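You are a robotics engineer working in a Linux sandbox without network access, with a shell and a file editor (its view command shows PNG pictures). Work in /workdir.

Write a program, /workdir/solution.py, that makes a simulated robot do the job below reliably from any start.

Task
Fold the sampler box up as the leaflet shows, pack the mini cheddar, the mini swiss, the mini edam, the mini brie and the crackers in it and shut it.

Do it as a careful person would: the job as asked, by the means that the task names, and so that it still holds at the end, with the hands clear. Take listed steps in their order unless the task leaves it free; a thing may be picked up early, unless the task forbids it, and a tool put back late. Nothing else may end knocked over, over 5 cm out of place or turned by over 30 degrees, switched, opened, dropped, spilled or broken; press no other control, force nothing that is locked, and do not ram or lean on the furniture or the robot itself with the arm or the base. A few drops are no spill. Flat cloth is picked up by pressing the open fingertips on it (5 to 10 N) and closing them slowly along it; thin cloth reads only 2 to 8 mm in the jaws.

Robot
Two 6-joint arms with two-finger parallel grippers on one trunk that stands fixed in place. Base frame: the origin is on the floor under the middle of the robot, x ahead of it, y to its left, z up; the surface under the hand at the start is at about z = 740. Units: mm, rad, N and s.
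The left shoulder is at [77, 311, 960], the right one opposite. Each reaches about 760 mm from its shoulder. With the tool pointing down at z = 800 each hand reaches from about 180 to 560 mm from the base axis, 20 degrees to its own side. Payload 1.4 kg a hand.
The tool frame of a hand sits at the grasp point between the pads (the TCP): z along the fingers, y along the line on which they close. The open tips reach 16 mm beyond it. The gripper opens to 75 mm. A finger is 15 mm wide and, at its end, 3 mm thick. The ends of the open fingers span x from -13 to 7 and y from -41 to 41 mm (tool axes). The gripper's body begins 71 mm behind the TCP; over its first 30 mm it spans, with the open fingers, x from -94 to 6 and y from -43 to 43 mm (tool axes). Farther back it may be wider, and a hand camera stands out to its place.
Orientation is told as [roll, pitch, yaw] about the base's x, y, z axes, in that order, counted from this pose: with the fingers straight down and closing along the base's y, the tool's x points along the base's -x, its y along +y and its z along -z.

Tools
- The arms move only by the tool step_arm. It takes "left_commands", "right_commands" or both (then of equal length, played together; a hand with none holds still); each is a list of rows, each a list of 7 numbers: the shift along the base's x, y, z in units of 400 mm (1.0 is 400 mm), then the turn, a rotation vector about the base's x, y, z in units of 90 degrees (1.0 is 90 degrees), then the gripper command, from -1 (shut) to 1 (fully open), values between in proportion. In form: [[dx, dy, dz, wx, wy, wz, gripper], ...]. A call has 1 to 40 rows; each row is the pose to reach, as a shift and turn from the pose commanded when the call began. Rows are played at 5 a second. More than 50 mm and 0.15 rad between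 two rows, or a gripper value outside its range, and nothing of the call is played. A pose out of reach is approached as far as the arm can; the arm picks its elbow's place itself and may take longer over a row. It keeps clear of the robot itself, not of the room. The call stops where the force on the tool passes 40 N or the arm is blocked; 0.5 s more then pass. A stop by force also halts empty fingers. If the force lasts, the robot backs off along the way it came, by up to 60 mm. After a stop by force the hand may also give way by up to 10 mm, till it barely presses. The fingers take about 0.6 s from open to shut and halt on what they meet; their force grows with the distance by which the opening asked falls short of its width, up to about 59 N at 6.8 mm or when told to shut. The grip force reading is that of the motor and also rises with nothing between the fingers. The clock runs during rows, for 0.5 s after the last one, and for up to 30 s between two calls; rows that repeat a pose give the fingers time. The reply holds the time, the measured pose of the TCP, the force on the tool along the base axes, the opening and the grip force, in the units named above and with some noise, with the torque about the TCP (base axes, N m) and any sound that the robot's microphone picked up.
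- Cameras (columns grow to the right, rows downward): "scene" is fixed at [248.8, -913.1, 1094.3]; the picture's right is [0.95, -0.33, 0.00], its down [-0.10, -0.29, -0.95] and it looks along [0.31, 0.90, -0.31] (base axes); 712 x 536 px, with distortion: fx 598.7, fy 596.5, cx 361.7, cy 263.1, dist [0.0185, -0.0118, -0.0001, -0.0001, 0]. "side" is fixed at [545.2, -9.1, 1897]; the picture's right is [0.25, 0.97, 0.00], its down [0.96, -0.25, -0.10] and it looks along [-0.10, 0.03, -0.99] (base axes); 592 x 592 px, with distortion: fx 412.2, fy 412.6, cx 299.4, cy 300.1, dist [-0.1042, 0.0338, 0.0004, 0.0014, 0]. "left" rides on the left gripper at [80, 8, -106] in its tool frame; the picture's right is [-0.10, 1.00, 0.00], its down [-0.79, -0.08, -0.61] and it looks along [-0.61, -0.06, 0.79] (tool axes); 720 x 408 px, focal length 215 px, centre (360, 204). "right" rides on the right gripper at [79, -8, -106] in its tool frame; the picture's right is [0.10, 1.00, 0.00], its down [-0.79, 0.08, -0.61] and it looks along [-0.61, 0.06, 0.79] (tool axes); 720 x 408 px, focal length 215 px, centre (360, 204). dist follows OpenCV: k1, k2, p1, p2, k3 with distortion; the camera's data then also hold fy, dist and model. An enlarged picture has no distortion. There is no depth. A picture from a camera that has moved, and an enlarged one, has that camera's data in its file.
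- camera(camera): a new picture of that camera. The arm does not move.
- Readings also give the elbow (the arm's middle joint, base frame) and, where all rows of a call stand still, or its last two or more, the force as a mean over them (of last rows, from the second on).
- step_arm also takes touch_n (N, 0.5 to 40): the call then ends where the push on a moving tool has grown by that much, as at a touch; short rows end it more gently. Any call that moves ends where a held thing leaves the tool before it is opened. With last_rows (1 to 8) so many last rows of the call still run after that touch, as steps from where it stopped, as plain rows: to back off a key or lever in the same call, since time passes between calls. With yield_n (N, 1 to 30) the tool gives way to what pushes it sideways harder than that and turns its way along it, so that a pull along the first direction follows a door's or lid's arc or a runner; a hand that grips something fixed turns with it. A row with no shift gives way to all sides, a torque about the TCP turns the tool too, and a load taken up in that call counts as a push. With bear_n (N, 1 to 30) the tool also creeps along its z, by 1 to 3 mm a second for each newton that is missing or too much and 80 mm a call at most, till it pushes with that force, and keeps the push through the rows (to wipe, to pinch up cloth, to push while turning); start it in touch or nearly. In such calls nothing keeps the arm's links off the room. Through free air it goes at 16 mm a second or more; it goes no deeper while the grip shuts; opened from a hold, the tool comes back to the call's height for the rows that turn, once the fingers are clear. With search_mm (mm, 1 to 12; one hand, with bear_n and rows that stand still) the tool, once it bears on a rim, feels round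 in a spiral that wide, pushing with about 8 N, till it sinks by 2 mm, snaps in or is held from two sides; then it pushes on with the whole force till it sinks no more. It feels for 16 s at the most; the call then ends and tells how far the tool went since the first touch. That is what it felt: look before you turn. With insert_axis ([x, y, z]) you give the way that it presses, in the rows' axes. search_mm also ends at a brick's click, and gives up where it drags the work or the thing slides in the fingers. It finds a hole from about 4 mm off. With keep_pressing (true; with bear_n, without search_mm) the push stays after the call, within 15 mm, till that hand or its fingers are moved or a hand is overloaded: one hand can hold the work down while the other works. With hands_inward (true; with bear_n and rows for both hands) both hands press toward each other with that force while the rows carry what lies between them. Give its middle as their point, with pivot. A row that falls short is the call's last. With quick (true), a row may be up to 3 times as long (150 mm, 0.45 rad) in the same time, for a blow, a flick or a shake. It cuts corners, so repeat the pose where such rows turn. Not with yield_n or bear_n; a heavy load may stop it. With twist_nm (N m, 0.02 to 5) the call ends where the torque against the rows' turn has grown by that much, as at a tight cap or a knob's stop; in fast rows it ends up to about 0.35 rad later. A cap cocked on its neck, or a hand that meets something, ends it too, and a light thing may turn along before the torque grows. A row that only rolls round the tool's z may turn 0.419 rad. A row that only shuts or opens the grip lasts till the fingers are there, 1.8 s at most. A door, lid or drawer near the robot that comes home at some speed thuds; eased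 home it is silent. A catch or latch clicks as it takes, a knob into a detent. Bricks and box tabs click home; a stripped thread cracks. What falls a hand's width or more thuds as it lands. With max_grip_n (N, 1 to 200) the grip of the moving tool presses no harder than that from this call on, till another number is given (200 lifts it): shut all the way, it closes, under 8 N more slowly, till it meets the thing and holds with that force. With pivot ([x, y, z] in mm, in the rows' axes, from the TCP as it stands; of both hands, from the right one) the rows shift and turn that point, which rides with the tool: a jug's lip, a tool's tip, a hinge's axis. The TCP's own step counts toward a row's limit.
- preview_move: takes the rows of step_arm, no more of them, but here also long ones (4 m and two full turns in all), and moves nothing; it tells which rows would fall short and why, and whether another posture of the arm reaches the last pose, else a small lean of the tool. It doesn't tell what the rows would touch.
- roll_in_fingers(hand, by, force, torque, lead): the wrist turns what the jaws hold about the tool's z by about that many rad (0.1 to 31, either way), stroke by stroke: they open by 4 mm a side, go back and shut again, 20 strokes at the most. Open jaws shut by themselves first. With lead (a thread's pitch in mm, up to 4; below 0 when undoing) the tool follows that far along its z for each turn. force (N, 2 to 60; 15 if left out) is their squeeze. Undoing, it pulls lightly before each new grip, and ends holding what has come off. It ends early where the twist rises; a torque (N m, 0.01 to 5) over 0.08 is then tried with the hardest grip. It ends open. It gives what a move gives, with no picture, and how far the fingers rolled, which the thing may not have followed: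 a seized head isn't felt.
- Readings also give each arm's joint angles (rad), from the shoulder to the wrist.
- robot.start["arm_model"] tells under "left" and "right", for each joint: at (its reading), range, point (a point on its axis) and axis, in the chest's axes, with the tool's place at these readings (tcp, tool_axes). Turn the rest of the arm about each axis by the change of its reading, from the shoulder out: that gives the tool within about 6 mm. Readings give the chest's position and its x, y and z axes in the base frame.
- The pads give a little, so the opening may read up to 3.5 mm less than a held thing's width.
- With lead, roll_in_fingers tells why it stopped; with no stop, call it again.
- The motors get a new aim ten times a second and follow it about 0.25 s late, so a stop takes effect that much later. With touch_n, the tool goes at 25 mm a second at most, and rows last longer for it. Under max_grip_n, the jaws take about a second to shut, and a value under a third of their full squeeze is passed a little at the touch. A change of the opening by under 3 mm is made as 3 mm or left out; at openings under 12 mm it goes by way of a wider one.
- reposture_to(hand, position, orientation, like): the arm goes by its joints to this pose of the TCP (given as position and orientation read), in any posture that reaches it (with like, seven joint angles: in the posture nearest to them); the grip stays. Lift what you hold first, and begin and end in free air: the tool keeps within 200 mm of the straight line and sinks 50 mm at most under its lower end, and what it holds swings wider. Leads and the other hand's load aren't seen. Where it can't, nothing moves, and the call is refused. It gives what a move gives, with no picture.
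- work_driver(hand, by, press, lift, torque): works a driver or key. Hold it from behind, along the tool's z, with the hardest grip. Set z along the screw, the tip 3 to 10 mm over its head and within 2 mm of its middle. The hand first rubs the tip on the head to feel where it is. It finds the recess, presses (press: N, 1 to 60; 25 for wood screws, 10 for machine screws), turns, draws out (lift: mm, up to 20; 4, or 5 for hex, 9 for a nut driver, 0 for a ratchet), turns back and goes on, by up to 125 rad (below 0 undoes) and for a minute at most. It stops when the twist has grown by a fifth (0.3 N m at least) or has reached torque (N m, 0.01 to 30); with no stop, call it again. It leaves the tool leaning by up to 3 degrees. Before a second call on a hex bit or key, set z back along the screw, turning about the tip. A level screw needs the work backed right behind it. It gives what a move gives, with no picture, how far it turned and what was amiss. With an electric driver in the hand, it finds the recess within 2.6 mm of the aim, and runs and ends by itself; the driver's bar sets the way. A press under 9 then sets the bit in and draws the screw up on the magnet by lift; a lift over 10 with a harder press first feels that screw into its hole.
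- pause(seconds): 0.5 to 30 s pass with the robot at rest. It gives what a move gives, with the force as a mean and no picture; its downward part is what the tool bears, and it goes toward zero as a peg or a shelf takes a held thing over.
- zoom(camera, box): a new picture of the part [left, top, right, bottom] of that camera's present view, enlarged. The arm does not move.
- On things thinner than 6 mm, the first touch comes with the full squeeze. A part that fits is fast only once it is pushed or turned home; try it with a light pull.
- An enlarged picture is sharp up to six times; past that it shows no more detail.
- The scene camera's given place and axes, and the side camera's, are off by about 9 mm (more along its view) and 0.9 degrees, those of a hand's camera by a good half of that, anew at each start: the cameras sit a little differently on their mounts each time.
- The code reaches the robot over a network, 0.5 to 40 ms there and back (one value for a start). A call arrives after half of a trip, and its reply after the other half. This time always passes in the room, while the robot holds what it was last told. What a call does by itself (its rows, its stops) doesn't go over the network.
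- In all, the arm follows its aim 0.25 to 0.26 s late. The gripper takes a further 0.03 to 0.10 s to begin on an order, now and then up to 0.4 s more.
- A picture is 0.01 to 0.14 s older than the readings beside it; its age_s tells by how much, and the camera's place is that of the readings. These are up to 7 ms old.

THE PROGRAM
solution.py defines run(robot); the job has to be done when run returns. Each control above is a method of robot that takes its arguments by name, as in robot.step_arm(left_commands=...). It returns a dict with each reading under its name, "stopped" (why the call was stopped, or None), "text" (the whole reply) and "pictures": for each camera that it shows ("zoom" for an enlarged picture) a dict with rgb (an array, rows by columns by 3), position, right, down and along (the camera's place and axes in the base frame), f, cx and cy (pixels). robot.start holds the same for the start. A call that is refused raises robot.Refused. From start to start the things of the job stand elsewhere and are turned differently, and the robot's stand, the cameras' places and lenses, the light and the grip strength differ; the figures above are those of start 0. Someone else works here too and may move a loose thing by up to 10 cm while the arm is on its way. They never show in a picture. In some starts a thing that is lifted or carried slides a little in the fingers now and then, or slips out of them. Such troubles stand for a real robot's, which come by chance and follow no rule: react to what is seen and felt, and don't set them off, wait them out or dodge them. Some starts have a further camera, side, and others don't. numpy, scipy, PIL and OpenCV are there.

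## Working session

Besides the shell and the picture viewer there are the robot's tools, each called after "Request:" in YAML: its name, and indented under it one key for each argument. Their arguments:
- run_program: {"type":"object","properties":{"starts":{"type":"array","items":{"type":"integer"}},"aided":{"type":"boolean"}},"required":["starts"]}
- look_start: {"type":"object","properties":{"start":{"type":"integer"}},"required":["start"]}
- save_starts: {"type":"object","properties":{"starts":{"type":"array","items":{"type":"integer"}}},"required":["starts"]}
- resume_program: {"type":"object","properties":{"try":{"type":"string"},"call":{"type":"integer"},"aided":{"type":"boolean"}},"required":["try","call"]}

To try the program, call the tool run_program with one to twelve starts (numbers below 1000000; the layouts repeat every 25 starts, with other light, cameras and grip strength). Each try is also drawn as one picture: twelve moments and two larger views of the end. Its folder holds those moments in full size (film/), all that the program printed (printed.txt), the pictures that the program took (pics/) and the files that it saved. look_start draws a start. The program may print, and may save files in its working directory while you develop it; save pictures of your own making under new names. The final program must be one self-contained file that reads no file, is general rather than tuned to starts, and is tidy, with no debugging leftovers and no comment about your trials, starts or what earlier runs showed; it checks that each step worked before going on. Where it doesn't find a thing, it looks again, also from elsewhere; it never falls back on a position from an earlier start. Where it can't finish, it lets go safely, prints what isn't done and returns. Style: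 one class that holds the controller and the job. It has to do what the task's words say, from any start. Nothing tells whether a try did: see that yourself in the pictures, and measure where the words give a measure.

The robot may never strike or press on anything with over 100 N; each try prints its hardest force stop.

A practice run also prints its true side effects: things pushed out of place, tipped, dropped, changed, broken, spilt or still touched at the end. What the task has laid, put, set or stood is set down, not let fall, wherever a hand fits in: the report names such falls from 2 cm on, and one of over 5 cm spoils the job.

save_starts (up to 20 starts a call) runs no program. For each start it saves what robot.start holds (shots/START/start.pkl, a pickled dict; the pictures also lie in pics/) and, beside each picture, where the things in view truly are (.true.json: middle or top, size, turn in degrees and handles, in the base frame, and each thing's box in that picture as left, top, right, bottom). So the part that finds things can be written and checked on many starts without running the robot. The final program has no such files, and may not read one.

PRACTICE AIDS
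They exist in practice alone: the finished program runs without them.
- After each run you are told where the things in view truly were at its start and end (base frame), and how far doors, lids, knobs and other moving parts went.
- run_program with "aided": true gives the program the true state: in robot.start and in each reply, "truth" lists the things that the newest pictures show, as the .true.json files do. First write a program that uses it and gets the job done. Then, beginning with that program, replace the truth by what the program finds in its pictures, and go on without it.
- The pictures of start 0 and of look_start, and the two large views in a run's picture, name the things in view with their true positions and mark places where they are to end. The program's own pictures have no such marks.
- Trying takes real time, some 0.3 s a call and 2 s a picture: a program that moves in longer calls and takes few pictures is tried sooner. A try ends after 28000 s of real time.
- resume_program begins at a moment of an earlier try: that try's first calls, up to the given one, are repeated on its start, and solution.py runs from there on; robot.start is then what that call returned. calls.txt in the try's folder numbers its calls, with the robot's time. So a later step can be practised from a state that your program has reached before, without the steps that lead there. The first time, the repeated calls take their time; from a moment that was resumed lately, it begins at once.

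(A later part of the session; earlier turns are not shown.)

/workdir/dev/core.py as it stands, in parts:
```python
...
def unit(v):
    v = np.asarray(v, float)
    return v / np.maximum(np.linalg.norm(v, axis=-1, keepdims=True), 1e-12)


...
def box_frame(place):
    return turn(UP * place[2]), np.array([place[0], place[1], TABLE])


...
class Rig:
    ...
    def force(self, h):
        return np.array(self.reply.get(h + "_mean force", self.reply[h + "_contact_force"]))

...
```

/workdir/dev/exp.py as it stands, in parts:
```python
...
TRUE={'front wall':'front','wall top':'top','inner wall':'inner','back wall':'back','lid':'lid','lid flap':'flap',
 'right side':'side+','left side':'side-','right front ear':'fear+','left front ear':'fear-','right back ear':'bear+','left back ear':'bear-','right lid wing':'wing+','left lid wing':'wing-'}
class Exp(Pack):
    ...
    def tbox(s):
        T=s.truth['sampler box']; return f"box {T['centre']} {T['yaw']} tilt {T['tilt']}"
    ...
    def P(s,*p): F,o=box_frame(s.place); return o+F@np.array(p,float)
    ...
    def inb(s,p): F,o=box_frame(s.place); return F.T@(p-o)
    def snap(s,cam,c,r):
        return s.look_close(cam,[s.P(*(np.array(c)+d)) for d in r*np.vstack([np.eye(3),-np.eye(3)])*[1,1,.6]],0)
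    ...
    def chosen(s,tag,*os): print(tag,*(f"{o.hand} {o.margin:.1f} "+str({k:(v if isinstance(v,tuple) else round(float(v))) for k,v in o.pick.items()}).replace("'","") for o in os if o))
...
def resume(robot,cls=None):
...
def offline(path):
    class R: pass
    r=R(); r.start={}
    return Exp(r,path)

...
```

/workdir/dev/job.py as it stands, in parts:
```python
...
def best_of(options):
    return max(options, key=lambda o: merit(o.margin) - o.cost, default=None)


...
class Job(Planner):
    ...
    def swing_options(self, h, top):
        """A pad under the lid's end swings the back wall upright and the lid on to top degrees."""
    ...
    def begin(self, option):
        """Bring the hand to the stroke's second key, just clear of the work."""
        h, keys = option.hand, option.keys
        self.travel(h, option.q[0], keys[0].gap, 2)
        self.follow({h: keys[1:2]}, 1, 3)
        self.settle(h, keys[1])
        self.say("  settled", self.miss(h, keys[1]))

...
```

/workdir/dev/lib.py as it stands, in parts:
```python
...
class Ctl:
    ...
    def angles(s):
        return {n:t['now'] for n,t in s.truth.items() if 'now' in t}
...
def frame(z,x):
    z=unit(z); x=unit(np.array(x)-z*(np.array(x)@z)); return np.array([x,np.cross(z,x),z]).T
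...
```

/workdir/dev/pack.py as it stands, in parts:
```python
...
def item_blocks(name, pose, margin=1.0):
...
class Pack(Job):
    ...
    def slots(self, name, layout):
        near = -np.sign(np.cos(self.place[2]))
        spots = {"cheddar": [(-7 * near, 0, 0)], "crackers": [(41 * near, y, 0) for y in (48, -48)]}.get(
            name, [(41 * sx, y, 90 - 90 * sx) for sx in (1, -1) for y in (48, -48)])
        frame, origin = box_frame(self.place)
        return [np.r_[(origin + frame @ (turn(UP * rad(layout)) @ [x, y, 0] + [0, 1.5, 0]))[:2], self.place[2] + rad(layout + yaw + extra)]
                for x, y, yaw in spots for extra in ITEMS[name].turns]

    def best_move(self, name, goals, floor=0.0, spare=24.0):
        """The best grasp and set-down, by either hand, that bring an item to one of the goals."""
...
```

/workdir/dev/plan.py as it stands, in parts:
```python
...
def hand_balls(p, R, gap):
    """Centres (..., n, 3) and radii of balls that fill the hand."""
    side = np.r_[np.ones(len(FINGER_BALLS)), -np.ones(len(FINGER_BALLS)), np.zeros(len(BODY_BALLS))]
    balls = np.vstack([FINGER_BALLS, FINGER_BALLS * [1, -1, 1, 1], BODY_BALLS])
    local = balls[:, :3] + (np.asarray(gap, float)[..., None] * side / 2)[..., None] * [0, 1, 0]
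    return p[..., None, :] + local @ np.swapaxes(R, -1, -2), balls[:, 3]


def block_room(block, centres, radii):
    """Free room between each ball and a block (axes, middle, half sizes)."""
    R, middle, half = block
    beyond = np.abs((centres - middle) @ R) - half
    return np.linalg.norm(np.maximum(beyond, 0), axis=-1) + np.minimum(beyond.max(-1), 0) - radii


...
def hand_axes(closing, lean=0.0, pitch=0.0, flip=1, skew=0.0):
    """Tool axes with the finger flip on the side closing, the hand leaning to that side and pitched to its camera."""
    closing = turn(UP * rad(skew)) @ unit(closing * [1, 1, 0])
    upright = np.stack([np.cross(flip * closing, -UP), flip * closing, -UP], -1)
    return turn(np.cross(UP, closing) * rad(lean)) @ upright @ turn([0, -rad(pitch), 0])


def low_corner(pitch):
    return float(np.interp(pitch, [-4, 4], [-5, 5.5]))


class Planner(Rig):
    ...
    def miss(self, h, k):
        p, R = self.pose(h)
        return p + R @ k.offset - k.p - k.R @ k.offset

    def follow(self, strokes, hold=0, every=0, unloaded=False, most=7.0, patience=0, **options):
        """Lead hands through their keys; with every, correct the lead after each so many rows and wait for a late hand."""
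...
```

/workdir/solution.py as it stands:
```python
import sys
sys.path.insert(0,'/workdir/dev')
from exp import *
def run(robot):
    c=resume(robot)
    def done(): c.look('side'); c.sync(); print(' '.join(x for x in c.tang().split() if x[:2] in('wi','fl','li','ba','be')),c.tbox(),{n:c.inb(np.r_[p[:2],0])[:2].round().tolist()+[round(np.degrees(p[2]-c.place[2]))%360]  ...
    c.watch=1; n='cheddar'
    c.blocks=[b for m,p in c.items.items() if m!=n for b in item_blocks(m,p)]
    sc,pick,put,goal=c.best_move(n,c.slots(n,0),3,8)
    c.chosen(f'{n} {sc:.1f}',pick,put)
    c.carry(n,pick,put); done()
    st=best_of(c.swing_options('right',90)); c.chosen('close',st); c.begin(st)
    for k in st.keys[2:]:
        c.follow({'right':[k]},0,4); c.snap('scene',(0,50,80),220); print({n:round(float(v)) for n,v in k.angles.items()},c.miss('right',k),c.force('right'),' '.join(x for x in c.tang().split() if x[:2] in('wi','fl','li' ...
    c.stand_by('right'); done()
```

```bash
cd /workdir/dev;  python3 - <<'E'
from exp import *
c=offline('/workdir/runs/068_start22/state1786.pkl'); n='cheddar'
for dx in (-7,-12,-16):
 for dy in (0,-2):
  g=np.r_[c.P(dx,1.5+dy,0)[:2],c.place[2]]; frame,origin=box_frame(g)
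  for pitch in (0,15,28):
    R=hand_axes(frame[:,1],0,pitch,-1); point = origin + UP * 8 + R[:, 0] * (low_corner(pitch) + 2)
    k=key(point + unit(R[:, 2] * [1, 1, 0]) * 7 * abs(np.tan(rad(pitch))),R,48,touch=(low_corner(pitch),0))
    C,r=hand_balls(k.p,k.R,48)
    print(dx,dy,pitch,c.inb(k.p),{m:round(float(min(block_room(b,C,r).min() for b in item_blocks(m,p))),1) for m,p in c.items.items() if m!=n})
E
```

```text
-7 0 0 [-5.   1.5 23. ] {'swiss': 2.8, 'edam': 0.7, 'brie': 8.6, 'crackers': -0.4}
-7 0 15 [-3.1  1.5 22. ] {'swiss': 3.1, 'edam': 1.5, 'brie': 6.9, 'crackers': -1.8}
-7 0 28 [-1.9  1.5 20.3] {'swiss': 3.8, 'edam': 3.5, 'brie': 5.5, 'crackers': -2.2}
-7 -2 0 [-5.  -0.5 23. ] {'swiss': 0.8, 'edam': 2.7, 'brie': 6.8, 'crackers': 0.8}
-7 -2 15 [-3.1 -0.5 22. ] {'swiss': 1.2, 'edam': 3.3, 'brie': 5.3, 'crackers': -0.1}
-7 -2 28 [-1.9 -0.5 20.3] {'swiss': 2.1, 'edam': 4.8, 'brie': 3.6, 'crackers': -1.1}
-12 0 0 [-10.    1.5  23. ] {'swiss': 1.9, 'edam': 0.8, 'brie': 11.3, 'crackers': 4.4}
-12 0 15 [-8.1  1.5 22. ] {'swiss': 2.8, 'edam': 1.2, 'brie': 8.7, 'crackers': 2.9}
-12 0 28 [-6.9  1.5 20.3] {'swiss': 2.8, 'edam': 2.1, 'brie': 6.4, 'crackers': -0.6}
-12 -2 0 [-10.   -0.5  23. ] {'swiss': 0.8, 'edam': 2.8, 'brie': 9.9, 'crackers': 5.0}
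-12 -2 15 [-8.1 -0.5 22. ] {'swiss': 0.8, 'edam': 3.1, 'brie': 7.4, 'crackers': 3.4}
-12 -2 28 [-6.9 -0.5 20.3] {'swiss': 0.8, 'edam': 3.7, 'brie': 4.8, 'crackers': -0.2}
-16 0 0 [-14.    1.5  23. ] {'swiss': -0.8, 'edam': 0.8, 'brie': 14.2, 'crackers': 8.4}
-16 0 15 [-12.1   1.5  22. ] {'swiss': 0.9, 'edam': 0.7, 'brie': 11.2, 'crackers': 6.3}
-16 0 28 [-10.9   1.5  20.3] {'swiss': 2.8, 'edam': 0.8, 'brie': 8.6, 'crackers': 2.6}
-16 -2 0 [-14.   -0.5  23. ] {'swiss': -2.6, 'edam': 2.6, 'brie': 13.0, 'crackers': 8.8}
-16 -2 15 [-12.1  -0.5  22. ] {'swiss': 0.1, 'edam': 2.7, 'brie': 10.1, 'crackers': 6.4}
-16 -2 28 [-10.9  -0.5  20.3] {'swiss': 0.8, 'edam': 2.8, 'brie': 7.2, 'crackers': 2.8}
```

```bash
cd /workdir; sed -i 's/\[(-7 \* near, 0, 0)\]/[(-11 * near, 0, 0)]/' dev/pack.py; sed -i 's/for b in item_blocks(m,p)\]/for b in item_blocks(m,p,-3)]/' solution.py; cd dev;  python3 - <<'E'
from exp import *
c=offline('/workdir/runs/068_start22/state1786.pkl'); n='cheddar'
c.blocks=[b for m,p in c.items.items() if m!=n for b in item_blocks(m,p,-3)]
sc,pick,put,goal=c.best_move(n,c.slots(n,0),3,8); c.chosen(str(sc),pick,put)
c.blocks=(); c.chosen('',best_of(c.swing_options('right',90)))
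E
```

```text
4.162173963337738 left 5.2 {flip: -1, pitch: 0} left 1.3 {flip: -1, pitch: 0}
 right 1.8 {along: 0, flip: -1, skew: 0, lean: 45, pitch: 20}
```

Request:
resume_program:
  try: "068_start22"
  call: 1786
  aided: true

```text
start 22: the program ran to its end; ended at 1437 s after 109 calls; force stops 0; side effects: none; picture: runs/070_start22/film.png
truly, at the start (base frame, mm): sampler box middle [417.0, -21.0, 741.0], turned 174.0 degrees; mini cheddar middle [511.0, 260.0, 751.0], turned 85.0 degrees; sampler box inside top [417.0, -23.0, 743.0], turned 174.0 degrees; mini swiss middle [404.0, -555.0, 751.0], turned -16.0 degrees; mini edam middle [383.0, 271.0, 751.0], turned -17.0 degrees; mini brie middle [673.0, 206.0, 751.0], turned -32.0 degrees; crackers middle [508.0, -542.0, 751.0], turned 56.0 degrees; sampler box right front ear middle [307.0, 118.0, 741.0], turned to -0.0 degrees (shut 90.0, open 0.0); sampler box right side middle [294.0, -9.0, 741.0], turned to 0.0 degrees (shut 90.0, open 0.0); sampler box front wall middle [430.0, 107.0, 741.0], turned to -0.0 degrees (shut 90.0, open 0.0); sampler box wall top middle [432.0, 136.0, 741.0], turned to -0.0 degrees (shut 90.0, open 0.0); sampler box inner wall middle [435.0, 166.0, 741.0], turned to 0.0 degrees (shut 90.0, open 0.0); sampler box lid flap middle [380.0, -389.0, 741.0], turned to 0.0 degrees (shut 90.0, open 0.0); sampler box right back ear middle [282.0, -136.0, 741.0], turned to 0.0 degrees (shut 90.0, open 0.0); sampler box left front ear middle [552.0, 94.0, 741.0], turned to -0.0 degrees (shut 90.0, open 0.0); sampler box left side middle [539.0, -33.0, 741.0], turned to 0.0 degrees (shut 90.0, open 0.0)
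truly, at the end (base frame, mm): sampler box middle [399.0, 2.0, 741.0], turned -180.0 degrees; mini cheddar middle [413.0, 0.0, 754.0], turned -179.0 degrees; sampler box inside top [399.0, 0.0, 743.0], turned -180.0 degrees; mini swiss middle [438.0, 49.0, 754.0], turned 1.0 degrees; mini edam middle [443.0, -47.0, 754.0], turned 0.0 degrees; mini brie middle [358.0, 49.0, 754.0], turned -180.0 degrees; crackers middle [360.0, -51.0, 754.0], turned -179.0 degrees; sampler box lid flap middle [400.0, -153.0, 966.0], turned to 99.9 degrees (shut 90.0, open 0.0); sampler box right lid wing middle [310.0, -138.0, 878.0], turned to 95.8 degrees (shut 90.0, open 0.0); sampler box lid middle [400.0, -158.0, 871.0], turned to 38.6 degrees (shut 90.0, open 0.0); sampler box left lid wing middle [490.0, -137.0, 878.0], turned to 95.6 degrees (shut 90.0, open 0.0); sampler box wall top middle [399.0, 100.0, 795.0], turned to 76.9 degrees (shut 90.0, open 0.0); sampler box right back ear middle [332.0, -98.0, 768.0], turned to 86.4 degrees (shut 90.0, open 0.0); sampler box back wall middle [400.0, -120.0, 759.0], turned to 40.8 degrees (shut 90.0, open 0.0); sampler box front wall middle [399.0, 104.0, 768.0], turned to 89.6 degrees (shut 90.0, open 0.0); sampler box inner wall middle [399.0, 97.0, 770.0], turned to 102.1 degrees (shut 90.0, open 0.0)
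truly, parts that move: sampler box right front ear turns from 90 (shut) to 0 (open) degrees: -0 at the start, -0 to 89.6 on the way, 89.6 at the end; sampler box right side turns from 90 (shut) to 0 (open) degrees: 0 at the start, 0 to 89.3 on the way, 89.3 at the end; sampler box front wall turns from 90 (shut) to 0 (open) degrees: -0 at the start, -0 to 89.6 on the way, 89.6 at the end; sampler box wall top turns from 90 (shut) to 0 (open) degrees: -0 at the start, -0 to 76.9 on the way, 76.9 at the end; sampler box inner wall turns from 90 (shut) to 0 (open) degrees: 0 at the start, 0 to 102.1 on the way, 102.1 at the end; sampler box lid flap turns from 90 (shut) to 0 (open) degrees: 0 at the start, 0 to 100.7 on the way, 99.9 at the end; sampler box right back ear turns from 90 (shut) to 0 (open) degrees: 0 at the start, 0 to 90 on the way, 86.4 at the end; sampler box left front ear turns from 90 (shut) to 0 (open) degrees: -0 at the start, -0 to -0 on the way, -0 at the end
-43.0, 49.0, 179], 'brie': [41.0, -49.0, 0], 'crackers': [40.0, 52.0, 0]}
SAVED  1832 t 1404.4
close right 1.8 {along: 0, flip: -1, skew: 0, lean: 45, pitch: 20}
  settled [ 0.4 -0.7 -0.2]
{'back': 32, 'lid': -1} [-1.9  1.8 -3.7] [ 1.6 -0.7 -0.7] flap=101 wing+=96 lid=-1 wing-=96 back=32 box [399.0, 2.0, 741.0] -179.0 tilt 0
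{'back': 43, 'lid': 1} [-3.2  1.9 -2.3] [-0.7 -0.5 -1.1] flap=101 wing+=96 wing-=96 back=44 box [399.0, 2.0, 741.0] -179.0 tilt 0
{'back': 55, 'lid': 4} [ 1.2 -0.4 -0.8] [ 0.   0.  -0.7] flap=101 wing+=96 lid=2 wing-=96 back=56 box [399.0, 2.0, 741.0] -179.0 tilt 0
{'back': 67, 'lid': 6} [-4.  -1.1 -0.9] [ 0.2 -0.3 -1.3] flap=101 wing+=96 lid=3 wing-=96 back=69 box [399.0, 2.0, 741.0] -179.0 tilt 0
{'back': 79, 'lid': 8} [-4.9 -0.1 -0.3] [-3.  -0.2 -1. ] flap=101 wing+=96 lid=5 wing-=96 back=81 box [399.0, 2.0, 741.0] -179.0 tilt 0
{'back': 91, 'lid': 11} [-0.2 -1.   1.4] [-2.6 -0.9 -1. ] flap=101 wing+=96 lid=11 wing-=96 back=90 box [399.0, 2.0, 741.0] -179.0 tilt 0
{'back': 91, 'lid': 24} [ 0.7 -1.1 -0.9] [-1.4 -2.7 -0.3] flap=101 wing+=96 lid=25 wing-=96 back=90 box [399.0, 2.0, 741.0] -179.0 tilt 0
{'back': 91, 'lid': 37} [ 1.  -0.2 -0.7] [-1.8 -3.  -0.5] flap=101 wing+=96 lid=38 wing-=96 back=90 box [399.0, 2.0, 741.0] -179.0 tilt 0
{'back': 91, 'lid': 50} [1.6 2.6 3.2] [-2.1 -2.1 -0.2] flap=101 wing+=96 lid=51 wing-=96 back=90 box [399.0, 2.0, 741.0] -179.0 tilt 0
{'back': 91, 'lid': 64} [-0.2  2.5  2.6] [-2.2 -3.1  0.2] flap=101 wing+=96 lid=64 wing-=96 back=90 box [399.0, 2.0, 741.0] -179.0 tilt 0
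{'back': 91, 'lid': 77} [-0.3  3.2  0.5] [-2.6 -2.   0.4] flap=101 wing+=96 lid=78 wing-=96 back=90 box [399.0, 2.0, 741.0] -179.0 tilt 0
{'back': 91, 'lid': 90} [0.2 2.5 4.2] [-2.5 -2.3  0.9] flap=100 wing+=96 lid=90 wing-=96 back=90 box [399.0, 2.0, 741.0] -179.0 tilt 0
{'back': 91, 'lid': 90} [ 0.5  2.7 -2.7] [ 0.4  0.9 -1.5] flap=100 wing+=96 lid=89 wing-=96 back=90 box [399.0, 2.0, 741.0] -179.0 tilt 0
{'back': 91, 'lid': 90} [ 0.5  0.5 -1.8] [-0.1 -0.5  0.1] flap=100 wing+=96 lid=83 wing-=96 back=90 box [399.0, 2.0, 741.0] -179.0 tilt 0
{'back': 91, 'lid': 90} [ 0.7 -0.8  0.5] [-0.1  0.3 -0.3] flap=100 wing+=96 lid=76 wing-=96 back=90 box [399.0, 2.0, 741.0] -179.0 tilt 0
flap=100 bear+=86 wing+=96 lid=39 wing-=96 back=41 bear-=90 box [399.0, 2.0, 741.0] -180.0 tilt 0 {'cheddar': [-14.0, 2.0, 1], 'swiss': [-39.0, -47.0, 181], 'edam': [-44.0, 49.0, 180], 'brie': [41.0, -47.0, 0], 'crackers': [39.0, 53.0, 1]}
SAVED  1895 t 1436.6
```

```bash
cd /workdir
cat > solution.py <<'E'
import sys
sys.path.insert(0,'/workdir/dev')
from exp import *
def run(robot):
    c=resume(robot)
    def show(k): c.snap('scene',(0,0,50),140); print({n:round(float(v)) for n,v in k.angles.items()},c.miss('right',k),c.force('right'),' '.join(f"{TRUE[n]}={t['now']:.1f}" for n,t in c.truth.items() if n in('lid','back wall','lid flap','right lid wing')),c.tbox())
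    st=best_of(c.swing_options('right',90)); c.chosen('close',st); c.begin(st)
    c.follow({'right':st.keys[2:-3]},0,4); k=st.keys[-4]; show(k)
    for f in (5,15,25,33):
        kk=key(k.p+k.R@k.offset,k.R,k.gap,-f*UP,touch=(k.offset[0],np.sign(k.offset[1])))
        with suppress(Setback): c.follow({'right':[kk]},2)
        show(kk)
    for k in st.keys[-4:]:
        c.follow({'right':[k]},0,4); show(k)
E
```

```text
(no output)
```

Request:
resume_program:
  try: "070_start22"
  call: 1895
  aided: true

```text
start 22: the program crashed; ended at 1473 s after 43 calls; force stops 3, the hardest at 42 N; side effects: sampler lid is still touched; sampler flap is still touched; picture: runs/071_start22/film.png
truly, at the start (base frame, mm): sampler box middle [417.0, -21.0, 741.0], turned 174.0 degrees; mini cheddar middle [511.0, 260.0, 751.0], turned 85.0 degrees; sampler box inside top [417.0, -23.0, 743.0], turned 174.0 degrees; mini swiss middle [404.0, -555.0, 751.0], turned -16.0 degrees; mini edam middle [383.0, 271.0, 751.0], turned -17.0 degrees; mini brie middle [673.0, 206.0, 751.0], turned -32.0 degrees; crackers middle [508.0, -542.0, 751.0], turned 56.0 degrees; sampler box right front ear middle [307.0, 118.0, 741.0], turned to -0.0 degrees (shut 90.0, open 0.0); sampler box right side middle [294.0, -9.0, 741.0], turned to 0.0 degrees (shut 90.0, open 0.0); sampler box front wall middle [430.0, 107.0, 741.0], turned to -0.0 degrees (shut 90.0, open 0.0); sampler box wall top middle [432.0, 136.0, 741.0], turned to -0.0 degrees (shut 90.0, open 0.0); sampler box inner wall middle [435.0, 166.0, 741.0], turned to 0.0 degrees (shut 90.0, open 0.0); sampler box lid flap middle [380.0, -389.0, 741.0], turned to 0.0 degrees (shut 90.0, open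 0.0); sampler box right back ear middle [282.0, -136.0, 741.0], turned to 0.0 degrees (shut 90.0, open 0.0); sampler box left front ear middle [552.0, 94.0, 741.0], turned to -0.0 degrees (shut 90.0, open 0.0); sampler box left side middle [539.0, -33.0, 741.0], turned to 0.0 degrees (shut 90.0, open 0.0)
truly, at the end (base frame, mm): sampler box middle [423.0, 149.0, 741.0], turned -177.0 degrees; mini cheddar middle [436.0, 146.0, 754.0], turned -175.0 degrees; sampler box inside top [423.0, 147.0, 743.0], turned -177.0 degrees; mini swiss middle [458.0, 197.0, 754.0], turned 4.0 degrees; mini edam middle [469.0, 101.0, 754.0], turned 3.0 degrees; mini brie middle [378.0, 193.0, 754.0], turned -176.0 degrees; crackers middle [383.0, 99.0, 754.0], turned -177.0 degrees; sampler box lid flap middle [422.0, 162.0, 923.0], turned to 118.1 degrees (shut 90.0, open 0.0); sampler box lid middle [426.0, 93.0, 868.0], turned to 55.4 degrees (shut 90.0, open 0.0); sampler box right lid wing middle [335.0, 106.0, 857.0], turned to 95.2 degrees (shut 90.0, open 0.0); sampler box left lid wing middle [515.0, 117.0, 857.0], turned to 94.5 degrees (shut 90.0, open 0.0); sampler box wall top middle [417.0, 247.0, 795.0], turned to 76.9 degrees (shut 90.0, open 0.0); sampler box back wall middle [429.0, 40.0, 767.0], turned to 73.2 degrees (shut 90.0, open 0.0); sampler box left back ear middle [498.0, 68.0, 768.0], turned to 116.4 degrees (shut 90.0, open 0.0); sampler box right side middle [326.0, 144.0, 768.0], turned to 89.9 degrees (shut 90.0, open 0.0); sampler box right back ear middle [361.0, 47.0, 768.0], turned to 88.6 degrees (shut 90.0, open 0.0)
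truly, parts that move: sampler box right front ear turns from 90 (shut) to 0 (open) degrees: -0 at the start, -0 to -0 on the way, -0 at the end; sampler box right side turns from 90 (shut) to 0 (open) degrees: 0 at the start, 0 to 89.9 on the way, 89.9 at the end; sampler box front wall turns from 90 (shut) to 0 (open) degrees: -0 at the start, -0 to 89.6 on the way, 89.6 at the end; sampler box wall top turns from 90 (shut) to 0 (open) degrees: -0 at the start, -0 to 76.9 on the way, 76.9 at the end; sampler box inner wall turns from 90 (shut) to 0 (open) degrees: 0 at the start, 0 to 102.1 on the way, 102.1 at the end; sampler box lid flap turns from 90 (shut) to 0 (open) degrees: 0 at the start, 0 to 118.1 on the way, 118.1 at the end; sampler box right back ear turns from 90 (shut) to 0 (open) degrees: 0 at the start, 0 to 117.8 on the way, 88.6 at the end; sampler box left front ear turns from 90 (shut) to 0 (open) degrees: -0 at the start, -0 to -0 on the way, -0 at the end
close right 4.1 {along: 0, flip: -1, skew: 0, lean: 45, pitch: 20}
  settled [-0.5  0.1 -0.6]
{'back': 91, 'lid': 90} [25.  26.  87.6] [ -7.4 -11.   33.7] flap=113.3 wing+=95.3 lid=56.5 back=69.7 box [422.0, 149.0, 741.0] -177.0 tilt 0
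   STOP 1926 stopped in row 19 (right hand): the arm was blocked (hand on something outside); the comma
{} [24.4 29.3 88.3] [-7.7 -8.1 37.5] flap=116.4 wing+=95.1 lid=55.6 back=72.2 box [422.0, 149.0, 741.0] -177.0 tilt 0
   STOP 1929 stopped in row 16 (right hand): the force on the tool passed its limit at 41 N (the readin
{} [26.5 30.1 88.5] [-1.4 -2.1  9.8] flap=117.5 wing+=94.8 lid=55.3 back=73.2 box [422.0, 149.0, 741.0] -177.0 tilt 0
   STOP 1932 stopped in row 13 (right hand): the force on the tool passed its limit at 41 N (the readin
{} [26.7 30.2 88.2] [-2.4 -2.6  8.5] flap=117.7 wing+=94.8 lid=55.2 back=73.3 box [422.0, 149.0, 741.0] -177.0 tilt 0
   STOP 1935 stopped in row 12 (right hand): the force on the tool passed its limit at 42 N (the readin
{} [26.6 30.8 88.3] [-2.8 -1.7  7.9] flap=118.1 wing+=95.2 lid=55.3 back=73.4 box [423.0, 149.0, 741.0] -177.0 tilt 0
   STOP 1938 stopped in row 4 (right hand): the arm was blocked (hand on something outside); the comman
Traceback (most recent call last):
  File "solution.py", line 14, in run
    c.follow({'right':[k]},0,4); show(k)
    ~~~~~~~~^^^^^^^^^^^^^^^^^^^
  File "/workdir/dev/plan.py", line 178, in follow
    self.play(plans, hold * (rows[-1] == count - 1), **options)
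    ~~~~~~~~~^^^^^^^^^^^^^^^^^^^^^^^^^^^^^^^^^^^^^^^^^^^^^^^^^^
  File "/workdir/dev/exp.py", line 54, in play
    try: super().play(plans,hold,**o)
         ~~~~~~~~~~~~^^^^^^^^^^^^^^^^
  File "/workdir/dev/core.py", line 460, in play
    raise Setback(stopped)
core.Setback: stopped in row 4 (right hand): the arm was blocked (hand on something outside); the commanded pose is now the measured one
```

```bash
cd /workdir; wc -l dev/*.py; cat solution.py
```

```text
    20 dev/band.py
   601 dev/core.py
     9 dev/crop.py
    36 dev/errmodel.py
    22 dev/errmodel2.py
   103 dev/exp.py
    14 dev/geo.py
    54 dev/handfit.py
    26 dev/ident.py
    29 dev/jc.py
   434 dev/job.py
    92 dev/lib.py
    52 dev/model.py
    17 dev/montage.py
   115 dev/pack.py
     3 dev/pic.py
   236 dev/plan.py
    21 dev/rect.py
     5 dev/t1.py
    14 dev/t2.py
    10 dev/t_cal.py
    15 dev/t_core.py
    10 dev/t_edge.py
     8 dev/t_g4.py
    30 dev/t_guard.py
    30 dev/t_guard2.py
    24 dev/t_guard3.py
     9 dev/t_plan.py
    16 dev/t_tips.py
     6 dev/tb.py
    14 dev/tips.py
     9 dev/tl.py
    12 dev/truths.py
  2096 total
import sys
sys.path.insert(0,'/workdir/dev')
from exp import *
def run(robot):
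    c=resume(robot)
    def show(k): c.snap('scene',(0,0,50),140); print({n:round(float(v)) for n,v in k.angles.items()},c.miss('right',k),c.force('right'),' '.join(f"{TRUE[n]}={t['now']:.1f}" for n,t in c.truth.items() if n in('lid','back wall','lid flap','right lid wing')),c.tbox())
    st=best_of(c.swing_options('right',90)); c.chosen('close',st); c.begin(st)
    c.follow({'right':st.keys[2:-3]},0,4); k=st.keys[-4]; show(k)
    for f in (5,15,25,33):
        kk=key(k.p+k.R@k.offset,k.R,k.gap,-f*UP,touch=(k.offset[0],np.sign(k.offset[1])))
        with suppress(Setback): c.follow({'right':[kk]},2)
        show(kk)
    for k in st.keys[-4:]:
        c.follow({'right':[k]},0,4); show(k)
```

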